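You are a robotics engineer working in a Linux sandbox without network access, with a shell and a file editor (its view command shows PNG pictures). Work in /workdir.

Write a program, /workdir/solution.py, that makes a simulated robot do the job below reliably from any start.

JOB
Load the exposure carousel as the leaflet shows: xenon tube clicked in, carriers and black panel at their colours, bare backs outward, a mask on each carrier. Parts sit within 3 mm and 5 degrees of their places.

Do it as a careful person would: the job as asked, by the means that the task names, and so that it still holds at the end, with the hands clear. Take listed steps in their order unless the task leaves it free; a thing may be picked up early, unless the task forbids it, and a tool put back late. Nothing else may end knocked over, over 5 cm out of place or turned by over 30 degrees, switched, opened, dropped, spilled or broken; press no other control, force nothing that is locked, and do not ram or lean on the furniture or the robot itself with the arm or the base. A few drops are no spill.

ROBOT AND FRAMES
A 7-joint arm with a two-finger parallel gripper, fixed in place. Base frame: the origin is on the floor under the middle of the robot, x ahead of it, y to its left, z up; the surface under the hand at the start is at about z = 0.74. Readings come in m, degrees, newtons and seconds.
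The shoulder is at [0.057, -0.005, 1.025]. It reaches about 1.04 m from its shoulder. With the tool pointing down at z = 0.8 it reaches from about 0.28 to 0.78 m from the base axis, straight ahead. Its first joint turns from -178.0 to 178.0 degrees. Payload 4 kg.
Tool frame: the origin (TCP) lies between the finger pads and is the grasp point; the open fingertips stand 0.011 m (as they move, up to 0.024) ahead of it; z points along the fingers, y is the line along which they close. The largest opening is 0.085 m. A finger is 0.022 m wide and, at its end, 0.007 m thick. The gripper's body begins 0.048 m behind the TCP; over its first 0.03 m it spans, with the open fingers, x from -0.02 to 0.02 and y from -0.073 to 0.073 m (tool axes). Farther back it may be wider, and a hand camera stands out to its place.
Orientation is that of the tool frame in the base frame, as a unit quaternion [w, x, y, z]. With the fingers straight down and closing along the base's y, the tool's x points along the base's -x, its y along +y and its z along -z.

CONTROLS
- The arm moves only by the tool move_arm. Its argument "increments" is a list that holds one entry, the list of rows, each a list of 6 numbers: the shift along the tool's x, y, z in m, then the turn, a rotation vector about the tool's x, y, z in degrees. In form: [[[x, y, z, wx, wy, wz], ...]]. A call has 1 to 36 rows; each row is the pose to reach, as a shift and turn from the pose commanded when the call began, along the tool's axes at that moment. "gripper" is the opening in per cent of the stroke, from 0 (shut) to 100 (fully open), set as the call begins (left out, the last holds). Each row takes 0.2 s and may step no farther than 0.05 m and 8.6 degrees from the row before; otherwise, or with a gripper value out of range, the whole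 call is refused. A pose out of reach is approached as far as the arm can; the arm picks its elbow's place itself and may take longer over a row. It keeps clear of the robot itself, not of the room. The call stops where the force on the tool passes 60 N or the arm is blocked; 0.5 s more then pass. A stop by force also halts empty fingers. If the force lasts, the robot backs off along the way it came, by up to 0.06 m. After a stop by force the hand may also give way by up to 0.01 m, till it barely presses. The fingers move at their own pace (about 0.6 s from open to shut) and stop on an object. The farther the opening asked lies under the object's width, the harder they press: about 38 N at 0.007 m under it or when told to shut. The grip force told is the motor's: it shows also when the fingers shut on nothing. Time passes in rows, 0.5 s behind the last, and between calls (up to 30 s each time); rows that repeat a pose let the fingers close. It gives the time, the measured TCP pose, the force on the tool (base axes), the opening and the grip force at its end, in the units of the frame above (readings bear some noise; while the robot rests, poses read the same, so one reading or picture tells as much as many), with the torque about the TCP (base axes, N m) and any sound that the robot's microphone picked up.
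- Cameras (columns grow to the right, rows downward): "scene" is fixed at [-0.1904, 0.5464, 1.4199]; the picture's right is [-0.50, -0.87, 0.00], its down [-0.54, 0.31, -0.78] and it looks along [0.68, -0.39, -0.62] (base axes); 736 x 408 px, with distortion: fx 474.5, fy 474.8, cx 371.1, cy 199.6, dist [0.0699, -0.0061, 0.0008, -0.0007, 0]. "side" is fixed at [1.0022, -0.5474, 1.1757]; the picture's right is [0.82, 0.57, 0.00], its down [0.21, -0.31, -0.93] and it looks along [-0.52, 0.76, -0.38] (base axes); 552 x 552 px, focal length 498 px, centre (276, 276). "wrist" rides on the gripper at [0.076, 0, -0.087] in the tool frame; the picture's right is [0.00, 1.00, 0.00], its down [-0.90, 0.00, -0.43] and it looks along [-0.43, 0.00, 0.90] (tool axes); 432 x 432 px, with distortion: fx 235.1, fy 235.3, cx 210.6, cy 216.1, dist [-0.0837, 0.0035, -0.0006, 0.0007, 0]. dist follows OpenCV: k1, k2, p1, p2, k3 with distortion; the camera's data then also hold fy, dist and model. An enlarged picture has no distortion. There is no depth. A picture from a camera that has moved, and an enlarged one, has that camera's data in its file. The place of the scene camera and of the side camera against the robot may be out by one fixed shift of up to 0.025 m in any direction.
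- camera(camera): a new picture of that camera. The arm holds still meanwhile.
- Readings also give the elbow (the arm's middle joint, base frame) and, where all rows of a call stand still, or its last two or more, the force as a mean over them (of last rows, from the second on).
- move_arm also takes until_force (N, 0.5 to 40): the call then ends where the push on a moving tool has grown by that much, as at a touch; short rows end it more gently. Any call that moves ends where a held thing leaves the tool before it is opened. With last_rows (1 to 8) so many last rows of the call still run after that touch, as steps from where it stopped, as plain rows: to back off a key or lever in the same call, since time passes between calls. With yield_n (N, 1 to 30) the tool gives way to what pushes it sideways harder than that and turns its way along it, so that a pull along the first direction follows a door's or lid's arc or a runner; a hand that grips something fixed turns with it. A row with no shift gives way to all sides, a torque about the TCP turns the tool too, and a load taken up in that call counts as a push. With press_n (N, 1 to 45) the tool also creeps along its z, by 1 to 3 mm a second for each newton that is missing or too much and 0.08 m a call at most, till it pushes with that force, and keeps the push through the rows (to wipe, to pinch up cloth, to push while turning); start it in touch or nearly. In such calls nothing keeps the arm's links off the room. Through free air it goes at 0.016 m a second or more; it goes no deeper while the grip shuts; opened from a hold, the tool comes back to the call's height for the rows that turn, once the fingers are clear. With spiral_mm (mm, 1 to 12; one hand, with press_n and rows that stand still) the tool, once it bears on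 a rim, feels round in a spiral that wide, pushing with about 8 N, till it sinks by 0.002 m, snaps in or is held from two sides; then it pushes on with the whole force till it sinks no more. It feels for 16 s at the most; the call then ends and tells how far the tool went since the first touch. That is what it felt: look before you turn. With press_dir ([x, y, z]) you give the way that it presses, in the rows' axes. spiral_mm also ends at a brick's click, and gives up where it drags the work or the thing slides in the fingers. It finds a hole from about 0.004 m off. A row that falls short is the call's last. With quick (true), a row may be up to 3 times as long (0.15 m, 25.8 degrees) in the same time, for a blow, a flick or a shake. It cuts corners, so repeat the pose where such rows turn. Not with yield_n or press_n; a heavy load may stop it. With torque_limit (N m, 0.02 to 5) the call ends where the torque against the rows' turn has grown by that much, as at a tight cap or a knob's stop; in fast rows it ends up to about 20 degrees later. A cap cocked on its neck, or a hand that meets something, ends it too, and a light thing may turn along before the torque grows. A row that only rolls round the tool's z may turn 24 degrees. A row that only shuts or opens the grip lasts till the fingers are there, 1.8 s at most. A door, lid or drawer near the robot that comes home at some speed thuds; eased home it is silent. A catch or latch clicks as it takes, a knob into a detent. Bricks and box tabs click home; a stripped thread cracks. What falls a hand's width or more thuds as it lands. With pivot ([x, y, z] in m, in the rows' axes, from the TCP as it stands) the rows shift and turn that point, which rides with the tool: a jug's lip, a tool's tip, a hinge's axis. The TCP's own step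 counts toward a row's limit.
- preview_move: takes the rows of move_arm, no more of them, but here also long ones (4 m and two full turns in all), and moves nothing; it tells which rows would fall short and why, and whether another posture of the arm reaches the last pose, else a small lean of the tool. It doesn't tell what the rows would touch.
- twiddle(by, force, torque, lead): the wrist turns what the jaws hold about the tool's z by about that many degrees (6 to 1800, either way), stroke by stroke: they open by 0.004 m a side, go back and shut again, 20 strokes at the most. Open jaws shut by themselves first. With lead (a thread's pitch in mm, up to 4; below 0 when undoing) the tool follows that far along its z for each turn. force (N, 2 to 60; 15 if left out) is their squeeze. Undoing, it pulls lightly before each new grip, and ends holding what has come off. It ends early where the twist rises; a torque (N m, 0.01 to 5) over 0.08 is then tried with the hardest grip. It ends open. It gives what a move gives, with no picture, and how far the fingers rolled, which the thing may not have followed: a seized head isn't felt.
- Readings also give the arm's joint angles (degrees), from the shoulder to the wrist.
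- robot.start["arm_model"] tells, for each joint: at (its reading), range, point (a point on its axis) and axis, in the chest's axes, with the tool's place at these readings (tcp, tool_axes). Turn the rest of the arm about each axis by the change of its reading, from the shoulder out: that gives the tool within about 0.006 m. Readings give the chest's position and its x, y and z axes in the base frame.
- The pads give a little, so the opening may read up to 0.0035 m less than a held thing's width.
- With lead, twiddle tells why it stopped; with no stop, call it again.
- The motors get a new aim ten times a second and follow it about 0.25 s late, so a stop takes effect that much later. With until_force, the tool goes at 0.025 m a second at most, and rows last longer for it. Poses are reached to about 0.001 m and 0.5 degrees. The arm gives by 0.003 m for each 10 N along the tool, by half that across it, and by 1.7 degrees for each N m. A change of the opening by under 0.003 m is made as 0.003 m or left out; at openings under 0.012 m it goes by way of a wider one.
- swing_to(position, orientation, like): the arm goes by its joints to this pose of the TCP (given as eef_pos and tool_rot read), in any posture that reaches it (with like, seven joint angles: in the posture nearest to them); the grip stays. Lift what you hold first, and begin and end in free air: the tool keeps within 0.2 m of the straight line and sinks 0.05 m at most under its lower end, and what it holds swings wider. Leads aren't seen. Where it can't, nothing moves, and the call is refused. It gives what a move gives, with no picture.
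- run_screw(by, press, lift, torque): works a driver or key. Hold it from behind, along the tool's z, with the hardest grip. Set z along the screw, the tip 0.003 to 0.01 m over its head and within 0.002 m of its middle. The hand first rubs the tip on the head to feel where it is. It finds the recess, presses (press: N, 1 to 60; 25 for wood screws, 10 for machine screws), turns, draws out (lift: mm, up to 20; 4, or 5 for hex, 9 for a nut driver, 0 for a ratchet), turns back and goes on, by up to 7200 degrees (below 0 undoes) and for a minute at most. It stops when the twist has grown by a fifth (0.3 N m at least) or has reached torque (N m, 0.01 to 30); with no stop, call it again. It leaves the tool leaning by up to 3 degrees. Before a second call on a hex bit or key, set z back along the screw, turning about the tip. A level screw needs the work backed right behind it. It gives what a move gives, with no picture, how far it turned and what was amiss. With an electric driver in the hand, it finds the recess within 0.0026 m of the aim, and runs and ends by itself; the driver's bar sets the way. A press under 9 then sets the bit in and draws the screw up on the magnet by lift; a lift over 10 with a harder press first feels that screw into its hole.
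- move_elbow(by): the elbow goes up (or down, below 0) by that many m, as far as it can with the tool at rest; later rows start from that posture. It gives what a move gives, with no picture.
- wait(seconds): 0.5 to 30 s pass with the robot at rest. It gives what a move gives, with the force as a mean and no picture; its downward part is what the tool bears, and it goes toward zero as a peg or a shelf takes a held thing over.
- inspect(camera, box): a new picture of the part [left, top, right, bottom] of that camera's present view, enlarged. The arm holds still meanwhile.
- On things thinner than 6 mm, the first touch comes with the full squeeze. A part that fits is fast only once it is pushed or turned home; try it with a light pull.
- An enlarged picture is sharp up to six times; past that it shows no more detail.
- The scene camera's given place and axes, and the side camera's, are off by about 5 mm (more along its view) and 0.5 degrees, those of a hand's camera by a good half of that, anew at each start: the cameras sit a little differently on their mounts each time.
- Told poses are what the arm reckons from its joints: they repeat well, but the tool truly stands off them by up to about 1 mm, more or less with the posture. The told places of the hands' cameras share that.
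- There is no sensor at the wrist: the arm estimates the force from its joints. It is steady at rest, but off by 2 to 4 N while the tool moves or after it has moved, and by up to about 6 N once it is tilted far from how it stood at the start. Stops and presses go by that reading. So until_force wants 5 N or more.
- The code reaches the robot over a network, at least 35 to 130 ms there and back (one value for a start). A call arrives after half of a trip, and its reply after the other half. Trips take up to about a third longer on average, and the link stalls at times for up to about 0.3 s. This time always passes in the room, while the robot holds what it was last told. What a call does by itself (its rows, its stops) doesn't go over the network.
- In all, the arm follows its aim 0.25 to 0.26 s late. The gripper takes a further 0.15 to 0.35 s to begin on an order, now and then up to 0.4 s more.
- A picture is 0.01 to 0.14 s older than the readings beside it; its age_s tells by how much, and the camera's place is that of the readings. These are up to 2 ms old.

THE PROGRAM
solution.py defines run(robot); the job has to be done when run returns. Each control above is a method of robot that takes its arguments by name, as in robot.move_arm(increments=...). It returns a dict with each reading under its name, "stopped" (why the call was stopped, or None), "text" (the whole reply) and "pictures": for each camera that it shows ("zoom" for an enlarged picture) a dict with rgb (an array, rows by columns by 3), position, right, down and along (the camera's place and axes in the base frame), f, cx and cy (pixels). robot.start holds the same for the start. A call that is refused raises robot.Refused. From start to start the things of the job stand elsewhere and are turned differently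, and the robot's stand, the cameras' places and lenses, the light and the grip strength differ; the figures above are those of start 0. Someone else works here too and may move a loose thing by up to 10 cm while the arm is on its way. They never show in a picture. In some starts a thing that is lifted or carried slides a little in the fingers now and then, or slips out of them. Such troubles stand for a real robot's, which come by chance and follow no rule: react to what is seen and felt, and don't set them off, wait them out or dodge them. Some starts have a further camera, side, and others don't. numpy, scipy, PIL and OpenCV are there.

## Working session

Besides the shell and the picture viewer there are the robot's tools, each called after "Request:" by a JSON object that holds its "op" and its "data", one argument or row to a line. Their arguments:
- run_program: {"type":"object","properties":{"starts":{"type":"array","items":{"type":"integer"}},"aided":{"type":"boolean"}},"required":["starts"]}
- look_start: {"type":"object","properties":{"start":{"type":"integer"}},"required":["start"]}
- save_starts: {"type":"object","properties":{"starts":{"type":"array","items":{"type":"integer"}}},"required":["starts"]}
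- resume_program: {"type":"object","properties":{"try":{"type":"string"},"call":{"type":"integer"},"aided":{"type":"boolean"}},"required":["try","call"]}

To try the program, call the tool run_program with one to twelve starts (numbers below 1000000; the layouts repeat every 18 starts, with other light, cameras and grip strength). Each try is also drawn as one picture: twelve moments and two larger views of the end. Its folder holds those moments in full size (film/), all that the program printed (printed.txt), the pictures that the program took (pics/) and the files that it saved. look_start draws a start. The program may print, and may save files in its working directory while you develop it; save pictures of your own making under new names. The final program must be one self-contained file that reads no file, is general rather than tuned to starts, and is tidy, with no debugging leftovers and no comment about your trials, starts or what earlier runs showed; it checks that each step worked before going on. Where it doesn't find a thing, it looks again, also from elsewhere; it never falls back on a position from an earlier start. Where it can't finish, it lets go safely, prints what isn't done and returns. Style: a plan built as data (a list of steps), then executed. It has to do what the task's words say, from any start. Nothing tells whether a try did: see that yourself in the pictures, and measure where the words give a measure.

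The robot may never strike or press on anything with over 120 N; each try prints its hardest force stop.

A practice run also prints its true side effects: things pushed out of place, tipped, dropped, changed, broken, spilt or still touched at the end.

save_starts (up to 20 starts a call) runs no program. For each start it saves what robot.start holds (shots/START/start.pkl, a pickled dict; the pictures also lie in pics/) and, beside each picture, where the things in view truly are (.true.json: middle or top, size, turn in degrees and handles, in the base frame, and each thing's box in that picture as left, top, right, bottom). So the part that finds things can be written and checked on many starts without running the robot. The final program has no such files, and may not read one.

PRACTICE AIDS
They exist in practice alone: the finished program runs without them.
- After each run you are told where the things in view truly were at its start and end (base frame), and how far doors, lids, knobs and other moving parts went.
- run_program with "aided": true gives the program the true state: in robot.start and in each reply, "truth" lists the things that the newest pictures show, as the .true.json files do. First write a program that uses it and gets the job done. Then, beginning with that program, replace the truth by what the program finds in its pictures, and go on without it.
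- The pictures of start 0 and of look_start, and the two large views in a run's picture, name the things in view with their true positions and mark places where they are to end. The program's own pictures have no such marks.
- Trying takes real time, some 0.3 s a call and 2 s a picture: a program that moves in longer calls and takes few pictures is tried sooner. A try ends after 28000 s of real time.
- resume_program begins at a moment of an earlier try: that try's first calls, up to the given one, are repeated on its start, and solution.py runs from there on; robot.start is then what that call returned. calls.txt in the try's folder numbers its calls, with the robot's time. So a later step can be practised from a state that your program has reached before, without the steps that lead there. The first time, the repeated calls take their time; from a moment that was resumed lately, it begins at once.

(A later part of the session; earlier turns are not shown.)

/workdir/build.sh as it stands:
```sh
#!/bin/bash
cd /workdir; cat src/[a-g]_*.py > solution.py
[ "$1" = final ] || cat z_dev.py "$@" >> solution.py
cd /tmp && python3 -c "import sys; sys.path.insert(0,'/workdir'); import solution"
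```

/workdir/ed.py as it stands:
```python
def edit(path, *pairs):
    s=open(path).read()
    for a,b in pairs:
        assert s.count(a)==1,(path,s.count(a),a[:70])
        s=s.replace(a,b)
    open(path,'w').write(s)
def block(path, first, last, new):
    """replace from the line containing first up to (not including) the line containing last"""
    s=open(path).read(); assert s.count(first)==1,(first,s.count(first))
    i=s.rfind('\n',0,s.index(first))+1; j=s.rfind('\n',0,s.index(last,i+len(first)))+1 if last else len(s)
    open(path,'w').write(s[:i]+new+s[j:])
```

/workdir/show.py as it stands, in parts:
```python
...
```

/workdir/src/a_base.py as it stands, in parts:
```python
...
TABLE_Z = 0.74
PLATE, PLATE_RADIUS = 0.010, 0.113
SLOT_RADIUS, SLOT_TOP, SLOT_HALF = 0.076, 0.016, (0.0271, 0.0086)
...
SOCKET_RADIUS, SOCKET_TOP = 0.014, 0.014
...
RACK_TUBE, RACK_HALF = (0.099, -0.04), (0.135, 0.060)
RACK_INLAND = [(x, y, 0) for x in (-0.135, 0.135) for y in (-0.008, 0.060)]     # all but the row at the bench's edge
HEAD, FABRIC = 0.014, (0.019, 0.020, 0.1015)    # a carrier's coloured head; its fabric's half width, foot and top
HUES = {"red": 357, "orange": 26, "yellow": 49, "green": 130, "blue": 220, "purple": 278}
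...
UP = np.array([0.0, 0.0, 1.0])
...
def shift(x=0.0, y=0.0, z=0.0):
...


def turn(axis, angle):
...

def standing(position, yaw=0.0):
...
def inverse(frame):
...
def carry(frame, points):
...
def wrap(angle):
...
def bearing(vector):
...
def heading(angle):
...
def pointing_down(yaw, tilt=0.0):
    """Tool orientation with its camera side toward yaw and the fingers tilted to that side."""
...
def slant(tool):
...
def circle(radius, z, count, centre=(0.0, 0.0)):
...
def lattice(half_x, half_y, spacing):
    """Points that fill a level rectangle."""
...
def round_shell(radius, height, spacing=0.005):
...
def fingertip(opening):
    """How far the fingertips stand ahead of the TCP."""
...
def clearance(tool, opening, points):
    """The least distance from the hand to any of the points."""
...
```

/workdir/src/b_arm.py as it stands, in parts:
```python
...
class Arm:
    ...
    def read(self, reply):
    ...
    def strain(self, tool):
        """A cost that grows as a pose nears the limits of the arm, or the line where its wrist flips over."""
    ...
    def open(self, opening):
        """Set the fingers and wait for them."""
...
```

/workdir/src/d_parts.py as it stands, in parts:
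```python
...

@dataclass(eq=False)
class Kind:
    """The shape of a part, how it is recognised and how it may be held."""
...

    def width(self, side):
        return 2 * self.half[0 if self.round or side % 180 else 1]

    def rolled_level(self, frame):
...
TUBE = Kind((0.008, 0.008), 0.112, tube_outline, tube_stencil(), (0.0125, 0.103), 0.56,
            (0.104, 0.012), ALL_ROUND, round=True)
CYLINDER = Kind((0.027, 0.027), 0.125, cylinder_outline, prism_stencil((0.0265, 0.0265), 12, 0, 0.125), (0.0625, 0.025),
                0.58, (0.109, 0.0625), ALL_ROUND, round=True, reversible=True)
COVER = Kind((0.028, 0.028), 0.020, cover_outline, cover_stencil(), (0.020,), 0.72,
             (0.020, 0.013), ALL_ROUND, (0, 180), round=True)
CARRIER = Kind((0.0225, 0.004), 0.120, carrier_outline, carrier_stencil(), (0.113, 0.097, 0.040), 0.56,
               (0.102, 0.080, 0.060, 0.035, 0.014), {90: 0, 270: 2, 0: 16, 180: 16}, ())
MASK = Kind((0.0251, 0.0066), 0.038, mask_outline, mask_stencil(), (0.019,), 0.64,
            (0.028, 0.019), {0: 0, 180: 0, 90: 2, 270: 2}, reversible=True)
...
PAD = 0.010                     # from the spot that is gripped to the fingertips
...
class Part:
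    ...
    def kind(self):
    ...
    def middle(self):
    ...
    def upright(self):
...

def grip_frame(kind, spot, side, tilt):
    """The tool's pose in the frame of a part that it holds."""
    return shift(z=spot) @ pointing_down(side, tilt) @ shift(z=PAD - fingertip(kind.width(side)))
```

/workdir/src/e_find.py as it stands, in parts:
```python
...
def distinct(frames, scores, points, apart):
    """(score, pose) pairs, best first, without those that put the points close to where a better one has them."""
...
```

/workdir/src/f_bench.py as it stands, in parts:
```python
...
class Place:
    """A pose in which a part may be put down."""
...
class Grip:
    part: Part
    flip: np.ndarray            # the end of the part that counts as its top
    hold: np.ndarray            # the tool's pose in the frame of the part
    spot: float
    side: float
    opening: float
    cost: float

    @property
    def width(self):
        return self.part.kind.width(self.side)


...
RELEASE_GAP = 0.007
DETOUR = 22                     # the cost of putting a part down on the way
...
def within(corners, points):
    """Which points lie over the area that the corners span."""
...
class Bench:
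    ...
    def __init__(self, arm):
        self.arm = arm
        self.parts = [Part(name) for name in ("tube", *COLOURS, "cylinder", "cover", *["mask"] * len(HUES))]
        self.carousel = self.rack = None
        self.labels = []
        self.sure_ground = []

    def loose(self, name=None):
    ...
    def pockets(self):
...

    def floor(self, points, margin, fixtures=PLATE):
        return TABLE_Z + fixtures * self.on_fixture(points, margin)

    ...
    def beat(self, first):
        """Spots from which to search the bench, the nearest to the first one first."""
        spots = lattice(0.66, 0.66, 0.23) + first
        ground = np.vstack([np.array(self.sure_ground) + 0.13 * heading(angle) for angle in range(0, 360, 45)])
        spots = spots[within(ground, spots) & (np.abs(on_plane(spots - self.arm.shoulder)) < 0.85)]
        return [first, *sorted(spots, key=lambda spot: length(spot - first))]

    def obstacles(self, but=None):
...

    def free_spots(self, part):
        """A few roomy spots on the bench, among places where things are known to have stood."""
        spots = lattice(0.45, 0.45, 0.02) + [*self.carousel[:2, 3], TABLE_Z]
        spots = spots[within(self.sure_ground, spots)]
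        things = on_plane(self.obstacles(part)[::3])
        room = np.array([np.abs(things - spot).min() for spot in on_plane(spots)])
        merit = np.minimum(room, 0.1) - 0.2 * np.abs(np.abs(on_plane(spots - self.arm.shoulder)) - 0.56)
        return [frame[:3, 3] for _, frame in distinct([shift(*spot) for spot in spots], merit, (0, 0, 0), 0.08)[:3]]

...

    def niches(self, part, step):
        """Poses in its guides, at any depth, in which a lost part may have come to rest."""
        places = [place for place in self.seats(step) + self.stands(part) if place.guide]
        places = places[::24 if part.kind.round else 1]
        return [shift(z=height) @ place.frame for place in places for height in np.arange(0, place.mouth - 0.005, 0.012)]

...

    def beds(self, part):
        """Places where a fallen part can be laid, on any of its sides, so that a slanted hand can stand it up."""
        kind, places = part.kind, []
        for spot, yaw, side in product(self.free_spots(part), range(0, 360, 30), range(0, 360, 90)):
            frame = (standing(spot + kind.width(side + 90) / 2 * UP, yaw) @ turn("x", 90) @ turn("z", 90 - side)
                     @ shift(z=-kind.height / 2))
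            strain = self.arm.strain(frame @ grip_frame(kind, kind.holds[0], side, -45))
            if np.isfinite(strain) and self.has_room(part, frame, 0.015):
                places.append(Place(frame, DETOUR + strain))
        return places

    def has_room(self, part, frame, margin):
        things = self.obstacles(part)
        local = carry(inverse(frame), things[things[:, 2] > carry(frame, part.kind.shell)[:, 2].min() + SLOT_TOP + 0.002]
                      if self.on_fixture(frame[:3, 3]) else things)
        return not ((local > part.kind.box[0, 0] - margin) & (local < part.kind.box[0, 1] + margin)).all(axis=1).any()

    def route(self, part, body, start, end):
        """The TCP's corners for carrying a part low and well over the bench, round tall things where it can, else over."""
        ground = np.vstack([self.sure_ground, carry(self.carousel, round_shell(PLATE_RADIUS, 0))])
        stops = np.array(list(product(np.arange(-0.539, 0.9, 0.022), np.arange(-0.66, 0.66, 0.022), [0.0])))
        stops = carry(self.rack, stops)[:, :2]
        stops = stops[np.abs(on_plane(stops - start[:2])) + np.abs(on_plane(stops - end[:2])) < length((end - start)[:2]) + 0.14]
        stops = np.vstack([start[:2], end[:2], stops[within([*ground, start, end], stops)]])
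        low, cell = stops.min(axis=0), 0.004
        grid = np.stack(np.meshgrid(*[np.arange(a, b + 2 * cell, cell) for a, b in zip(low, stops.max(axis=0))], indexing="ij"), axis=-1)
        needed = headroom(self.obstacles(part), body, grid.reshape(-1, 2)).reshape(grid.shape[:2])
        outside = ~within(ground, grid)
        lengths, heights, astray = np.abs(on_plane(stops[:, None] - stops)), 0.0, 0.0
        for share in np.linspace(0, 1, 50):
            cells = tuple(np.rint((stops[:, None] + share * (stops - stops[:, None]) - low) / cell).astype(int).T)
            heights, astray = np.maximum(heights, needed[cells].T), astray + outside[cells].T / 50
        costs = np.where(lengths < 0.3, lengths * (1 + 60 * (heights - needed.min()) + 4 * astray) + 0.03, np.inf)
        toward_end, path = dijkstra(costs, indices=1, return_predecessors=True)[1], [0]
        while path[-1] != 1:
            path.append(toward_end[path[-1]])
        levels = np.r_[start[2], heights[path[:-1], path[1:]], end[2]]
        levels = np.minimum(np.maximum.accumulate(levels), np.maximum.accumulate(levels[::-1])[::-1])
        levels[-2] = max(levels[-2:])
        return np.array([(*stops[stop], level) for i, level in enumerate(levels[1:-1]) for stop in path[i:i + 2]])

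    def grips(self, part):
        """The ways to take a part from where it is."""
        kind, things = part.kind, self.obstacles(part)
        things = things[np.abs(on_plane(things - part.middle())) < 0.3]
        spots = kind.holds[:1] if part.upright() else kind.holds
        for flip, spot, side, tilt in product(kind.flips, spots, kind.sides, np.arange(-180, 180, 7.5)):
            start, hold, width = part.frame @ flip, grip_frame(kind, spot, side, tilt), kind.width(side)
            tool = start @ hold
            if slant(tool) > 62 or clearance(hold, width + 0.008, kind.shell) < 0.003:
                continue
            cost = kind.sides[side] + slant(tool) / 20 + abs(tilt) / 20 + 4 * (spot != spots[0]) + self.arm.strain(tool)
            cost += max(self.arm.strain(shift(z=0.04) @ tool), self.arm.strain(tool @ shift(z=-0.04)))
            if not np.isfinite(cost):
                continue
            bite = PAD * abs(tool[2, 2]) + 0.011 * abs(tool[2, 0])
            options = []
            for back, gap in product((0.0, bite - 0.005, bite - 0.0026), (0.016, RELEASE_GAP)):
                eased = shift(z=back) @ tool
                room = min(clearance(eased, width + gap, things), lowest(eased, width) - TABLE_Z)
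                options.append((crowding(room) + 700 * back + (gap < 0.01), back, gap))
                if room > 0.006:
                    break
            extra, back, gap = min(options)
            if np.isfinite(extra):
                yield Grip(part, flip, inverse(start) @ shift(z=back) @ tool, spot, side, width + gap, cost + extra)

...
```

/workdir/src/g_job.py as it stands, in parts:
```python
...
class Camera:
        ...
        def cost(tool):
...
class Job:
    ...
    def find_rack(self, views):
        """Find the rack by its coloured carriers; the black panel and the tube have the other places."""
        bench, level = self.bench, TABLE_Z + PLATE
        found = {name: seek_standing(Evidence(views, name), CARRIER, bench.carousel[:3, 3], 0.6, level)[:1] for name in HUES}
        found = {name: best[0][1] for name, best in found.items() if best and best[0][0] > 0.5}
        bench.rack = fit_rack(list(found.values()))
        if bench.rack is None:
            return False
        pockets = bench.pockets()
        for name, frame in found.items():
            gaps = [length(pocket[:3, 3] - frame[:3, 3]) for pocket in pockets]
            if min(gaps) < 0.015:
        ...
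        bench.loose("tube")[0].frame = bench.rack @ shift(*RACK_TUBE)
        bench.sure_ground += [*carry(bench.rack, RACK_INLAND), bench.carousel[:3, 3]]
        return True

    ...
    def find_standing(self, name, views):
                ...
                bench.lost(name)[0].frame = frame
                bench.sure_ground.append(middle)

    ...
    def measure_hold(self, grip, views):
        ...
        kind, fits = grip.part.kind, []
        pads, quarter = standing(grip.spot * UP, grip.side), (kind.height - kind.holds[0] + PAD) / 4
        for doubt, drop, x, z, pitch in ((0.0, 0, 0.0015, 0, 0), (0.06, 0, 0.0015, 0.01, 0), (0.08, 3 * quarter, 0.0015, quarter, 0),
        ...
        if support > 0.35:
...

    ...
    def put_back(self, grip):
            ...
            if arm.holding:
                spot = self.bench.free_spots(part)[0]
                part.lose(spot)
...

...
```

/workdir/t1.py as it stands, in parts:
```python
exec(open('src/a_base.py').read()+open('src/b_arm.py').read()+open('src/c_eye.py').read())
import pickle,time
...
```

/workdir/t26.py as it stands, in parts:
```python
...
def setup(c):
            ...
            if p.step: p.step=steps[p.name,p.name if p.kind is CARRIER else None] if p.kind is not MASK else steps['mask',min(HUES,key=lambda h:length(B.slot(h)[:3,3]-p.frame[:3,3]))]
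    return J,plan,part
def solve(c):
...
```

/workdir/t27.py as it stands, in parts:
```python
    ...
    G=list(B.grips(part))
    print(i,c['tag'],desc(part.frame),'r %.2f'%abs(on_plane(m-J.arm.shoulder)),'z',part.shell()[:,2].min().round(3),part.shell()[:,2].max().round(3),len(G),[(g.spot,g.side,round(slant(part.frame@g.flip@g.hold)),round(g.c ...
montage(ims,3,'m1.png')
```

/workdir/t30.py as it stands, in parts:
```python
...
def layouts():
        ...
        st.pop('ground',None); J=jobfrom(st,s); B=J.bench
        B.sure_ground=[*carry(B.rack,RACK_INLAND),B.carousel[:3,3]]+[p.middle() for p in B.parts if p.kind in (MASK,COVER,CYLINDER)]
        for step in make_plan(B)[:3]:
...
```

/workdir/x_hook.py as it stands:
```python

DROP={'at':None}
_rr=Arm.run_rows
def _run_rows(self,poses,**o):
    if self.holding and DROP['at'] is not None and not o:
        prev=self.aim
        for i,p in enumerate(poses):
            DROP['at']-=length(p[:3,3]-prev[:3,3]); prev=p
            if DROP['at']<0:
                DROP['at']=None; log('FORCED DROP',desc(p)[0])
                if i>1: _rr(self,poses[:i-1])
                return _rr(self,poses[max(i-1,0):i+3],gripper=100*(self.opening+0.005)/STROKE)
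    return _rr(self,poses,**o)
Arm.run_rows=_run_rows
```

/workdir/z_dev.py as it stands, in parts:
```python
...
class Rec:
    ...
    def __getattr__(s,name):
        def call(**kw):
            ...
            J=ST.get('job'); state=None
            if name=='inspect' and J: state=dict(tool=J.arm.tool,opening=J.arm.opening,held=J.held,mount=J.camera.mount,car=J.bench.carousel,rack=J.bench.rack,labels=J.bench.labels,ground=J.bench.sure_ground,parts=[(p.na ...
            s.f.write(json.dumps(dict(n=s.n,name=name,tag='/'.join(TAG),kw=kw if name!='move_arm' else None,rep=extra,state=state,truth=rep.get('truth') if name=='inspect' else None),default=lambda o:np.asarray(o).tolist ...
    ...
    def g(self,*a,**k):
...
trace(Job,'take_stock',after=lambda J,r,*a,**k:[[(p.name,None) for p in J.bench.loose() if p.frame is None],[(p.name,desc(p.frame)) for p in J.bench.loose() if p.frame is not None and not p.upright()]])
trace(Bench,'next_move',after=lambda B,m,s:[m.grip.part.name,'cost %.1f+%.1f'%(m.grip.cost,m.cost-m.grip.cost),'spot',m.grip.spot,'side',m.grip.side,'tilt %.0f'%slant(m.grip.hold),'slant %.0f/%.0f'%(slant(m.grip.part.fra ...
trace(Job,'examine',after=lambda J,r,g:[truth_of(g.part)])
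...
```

```bash
cd /workdir && python3 - <<'E'
from ed import *
edit('src/a_base.py',("RACK_INLAND = [(x, y, 0) for x in (-0.135, 0.135) for y in (-0.008, 0.060)]     # all but the row at the bench's edge\n",""))
edit('src/d_parts.py',
('''    def width(self, side):
        return 2 * self.half[0 if self.round or side % 180 else 1]
''','''    def pinches(self, upright):
        """Where the fingers may close on it: a frame with its y across the pads, the width there, and a cost."""
        for spot, side in product(self.holds[:1] if upright else self.holds, self.sides):
            yield (standing(spot * UP, side), 2 * self.half[0 if self.round or side % 180 else 1],
                   self.sides[side] + 4 * (spot != self.holds[0]))
        if not upright and self.height < 0.07:
            for side in (90, 270):
                yield shift(z=self.height / 2) @ turn("y", 90) @ turn("z", side), self.height, 8
'''),
('''def grip_frame(kind, spot, side, tilt):
    """The tool's pose in the frame of a part that it holds."""
    return shift(z=spot) @ pointing_down(side, tilt) @ shift(z=PAD - fingertip(kind.width(side)))
''','''def grip_frame(pads, width, tilt):
    """The tool's pose for a pinch."""
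    return pads @ pointing_down(0, tilt) @ shift(z=PAD - fingertip(width))
'''))
p='src/f_bench.py'
block(p,"    spot: float","@dataclass(eq=False)\nclass Move",'''    pads: np.ndarray            # the frame of the pinch
    width: float
    opening: float
    cost: float


''')
edit(p,("        self.sure_ground = []\n","        self.stood = []         # where parts were found standing on the bare bench\n"),
("np.array(self.sure_ground) + 0.13 * heading(angle)","self.ground() + 0.13 * heading(angle)"),
("        ground = np.vstack([self.sure_ground, carry(self.carousel, round_shell(PLATE_RADIUS, 0))])\n","        ground = self.ground(front=-0.008)\n"),
('''    def floor(self, points''','''    def ground(self, front=-RACK_HALF[1]):
        """Points that span the area known to be bench, with the rack counted from that line backward."""
        rack = carry(self.rack, list(product((-RACK_HALF[0], RACK_HALF[0]), (front, RACK_HALF[1]), [0])))
        return np.vstack([*self.stood, rack, carry(self.carousel, circle(PLATE_RADIUS, 0, 24)[:, :3])])

    def floor(self, points'''))
block(p,"    def free_spots(self","    def niches(",'''    def free_places(self, part, rest, spin=30):
        """Places on the bare bench for a part that lies as rest has it, the roomiest first."""
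        shell = carry(rest, part.kind.shell)
        rest, half = shift(*-shell.mean(axis=0)[:2], -shell[:, 2].min()) @ rest, np.ptp(shell[:, :2], axis=0) / 2
        things = cKDTree(self.obstacles(part)[:, :2])
        spots = lattice(0.45, 0.45, 0.015) + [*self.carousel[:2, 3], TABLE_Z]
        spots = spots[within(self.ground(), spots) & (things.query(spots[:, :2])[0] > half.min() + 0.01)]
        places = []
        for yaw in range(0, 360, spin):
            room = things.query((spots[:, None] + carry(turn("z", yaw), lattice(*half, 0.012)))[..., :2])[0].min(axis=1)
            roomy = distinct([standing(spot, yaw) @ rest for spot in spots], room, (0, 0, 0), 0.035)
            places += [Place(frame, DETOUR + 150 * max(0.0, 0.04 - room)) for room, frame in roomy[:10] if room > 0.011]
        return sorted(places, key=lambda place: place.cost)

    def stands(self, part):
        """Places where a part can wait upright for a better grip."""
        if part.kind is TUBE:
            socket = self.rack @ shift(*RACK_TUBE)
            return [Place(socket @ turn("z", yaw), DETOUR, SOCKET_TOP, (socket_outline, socket)) for yaw in range(0, 360, 15)]
        if part.kind is CARRIER:
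            return [Place(pocket @ turn("z", yaw), DETOUR, SLOT_TOP, (pocket_outline, pocket))
                    for pocket in self.pockets() for yaw in (0, 180) if self.has_room(part, pocket, 0.004)]
        return self.free_places(part, np.eye(4))

''')
block(p,"    def beds(self","    def route(",'''    def beds(self, part):
        """Places where a fallen part can be laid, on any of its sides, so that a slanted hand can stand it up."""
        things = self.obstacles(part)
        places = []
        for pads, width, _ in part.kind.pinches(True):
            rest = turn("y", -90) @ inverse(pads)
            for place in self.free_places(part, rest, 15) if abs(wrap(4 * bearing(pads[:3, 0]))) < 1 else []:
                tool = place.frame @ grip_frame(pads, width, -45)
                place.cost += self.arm.strain(shift(z=0.04) @ tool)
                if np.isfinite(place.cost) and clearance(tool, width + RELEASE_GAP, things) > 0.002:
                    places.append(place)
        return places

    def has_room(self, part, frame, margin):
        """Whether nothing is in the way of a carrier that is to stand in a holder."""
        local = carry(inverse(frame), self.obstacles(part))
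        low, high = part.kind.box[0] + [(-margin, -margin, SLOT_TOP + 0.002), (margin, margin, margin)]
        return not ((local > low) & (local < high)).all(axis=1).any()

''')
edit(p,('''        spots = kind.holds[:1] if part.upright() else kind.holds
        for flip, spot, side, tilt in product(kind.flips, spots, kind.sides, np.arange(-180, 180, 7.5)):
            start, hold, width = part.frame @ flip, grip_frame(kind, spot, side, tilt), kind.width(side)
''','''        for flip, (pads, width, cost), tilt in product(kind.flips, kind.pinches(part.upright()), np.arange(-180, 180, 7.5)):
            start, hold = part.frame @ flip, grip_frame(pads, width, tilt)
'''),
("cost = kind.sides[side] + slant(tool) / 20 + abs(tilt) / 20 + 4 * (spot != spots[0]) + self.arm.strain(tool)","cost += slant(tool) / 20 + abs(tilt) / 20 + self.arm.strain(tool)"),
("tool, spot, side, width + gap, cost + extra)","tool, pads, width, width + gap, cost + extra)"))
edit('src/g_job.py',("        bench.sure_ground += [*carry(bench.rack, RACK_INLAND), bench.carousel[:3, 3]]\n",""),
("bench.sure_ground.append(middle)","bench.stood.append(middle)"),
("""        pads, quarter = standing(grip.spot * UP, grip.side), (kind""","""        pads, quarter = grip.pads, (kind"""),
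("spot = self.bench.free_spots(part)[0]","spot = self.bench.free_places(part, np.eye(4))[0].frame[:3, 3]"))
edit('z_dev.py',("J.bench.sure_ground","J.bench.stood"),("'spot',m.grip.spot,'side',m.grip.side,","'spot',round(m.grip.pads[2,3],3),'side',round(bearing(m.grip.pads[:3,0])),"))
block('show.py',"B.sure_ground=","    return J","    B.stood=[np.array(g) for g in st['ground']] if 'ground' in st else [p.middle() for p in B.parts if p.frame is not None and p.kind in (MASK,COVER,CYLINDER)]\n")
edit('t26.py',("B.sure_ground=[*carry(B.rack,RACK_INLAND),B.carousel[:3,3]]+[","B.stood=["))
for f in ('t14.py','t30.py'):
    s=open(f).read(); open(f,'w').write(''.join(l for l in s.splitlines(True) if 'B.sure_ground=' not in l))
edit('t27.py',("g.spot,g.side","round(g.pads[2,3],3),round(bearing(g.pads[:3,0]))"))
E
./build.sh; (timeout 575 python3 t26.py 0 > o1.txt 2>&1 & timeout 575 python3 t26.py 1 > o2.txt 2>&1; wait); cat o1.txt o2.txt | tr ';' '\n' | grep -v ': F[0-9]* [0-9]s' | tr '\n' ';'
```

```text
 2 cov t180: B61 F9 8s; 10 mas t90: ...S48 F6 18s; 14 yel t95: B67 F20 4s; 16 bla t90: S36 F4 2s; 20 mas t90: .....S50 F6 27s; 24 mas t88: B72 F23 5s; 34 mas t90: S48 F6 13s; 36 mas t90: .F23 2s; 46 gre t89: B64 F21 7s; 48 mas t180: .F6 3s; 52 blu t90: B73 F30 7s; 56 ora t83: B74 F30 7s; 58 gre t90: B73 F30 6s; 60 mas t101: red:S28 S100 .F6 48s; 62 mas t90: .F23 2s; 66 blu t112: B95 S52 F8 28s; 72 mas t90: .F23 2s; 74 yel t90: B63 F20 5s; 76 ora t90: B121 F27 6s; 78 ora t90: B69 F27 6s; 86 mas t90: B62 ...S58H F16H 25s; 88 mas t180: mas:B89 mas:S49 F5 34s; 92 blu t34: gre:B86 ......F6 11s; 94 pur t5: gre:B82 .blu:B189 blu:S45 ....F3 33s; 98 mas t90: ....F32 7s; 100 mas t90: ...mas:S47 .S48 F6 55s; 104 red t76: B71 F30H 5s; 106 red t90: S56 F9 10s; 108 pur t90: B100 S48 F4 24s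; 5 red t92: B76 F27 7s; 9 mas t2: .....F6 9s; 11 mas t91: ..B62 F23 7s; 15 pur t89: B138 S46 F3 16s; 21 mas t90: ....S47 F6 26s; 23 mas t3: .F6 2s; 33 gre t6: F3H 1s; 35 mas t57: gre:S26 B109H ..F27 21s; 47 mas t90: ....S48 F6 29s; 49 mas t90: ..F24 4s; 53 pur t92: B69 F30 5s; 55 red t90: S60 F6 12s; 59 mas t90: .....S48 F6 25s; 61 mas t88: ..F23 4s; 69 red t90: B151 F23 5s; 71 mas t90: .....S49 F8 32s; 73 blu t90: B75 F28 7s; 75 red t90: yel:S25 B157 F24 12s; 77 bla t152: B78 F27H 4s; 83 bla t90: B144 F39H 4s; 87 mas t180: mas:B86 mas:S47 .F12 38s; 93 yel t85: B64 F20 5s; 97 blu t34: S37 F6 2s; 99 mas t90: ...S47 F5 46s; 101 mas t96: S48 F5 22s; 103 blu t90: B100 S52 F7 23s; 105 red t90: B68 F23 5s; 109 pur t90: S104 F7 16s; 111 blu t85: ora:S25 B83 F25 11s; ;
```

```bash
cd /workdir && python3 - <<'E'
from ed import *
block('src/f_bench.py',"        things = self.obstacles(part)\n        places = []","                tool = place.frame @ grip_frame",'''        kind, things, places = part.kind, self.obstacles(part), []
        for pads, width, _ in list(kind.pinches(True))[::3 if kind.round else 1]:
            for place in self.free_places(part, turn("y", -90) @ inverse(pads), 15):
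''')
E
sed -n '/def beds/,/def has_room/p' src/f_bench.py; python3 t26.py 2 2,14,24; ./build.sh x_hook.py x_drops.py
```

```text
    def beds(self, part):
        """Places where a fallen part can be laid, on any of its sides, so that a slanted hand can stand it up."""
        kind, things, places = part.kind, self.obstacles(part), []
        for pads, width, _ in list(kind.pinches(True))[::3 if kind.round else 1]:
            for place in self.free_places(part, turn("y", -90) @ inverse(pads), 15):
                tool = place.frame @ grip_frame(pads, width, -45)
                place.cost += self.arm.strain(shift(z=0.04) @ tool)
                if np.isfinite(place.cost) and clearance(tool, width + RELEASE_GAP, things) > 0.002:
                    places.append(place)
        return places

    def has_room(self, part, frame, margin):
2 cov t180: B61 F9 5s; 14 yel t95: B67 F20 4s; 24 mas t88: B72 F23 3s; 
```

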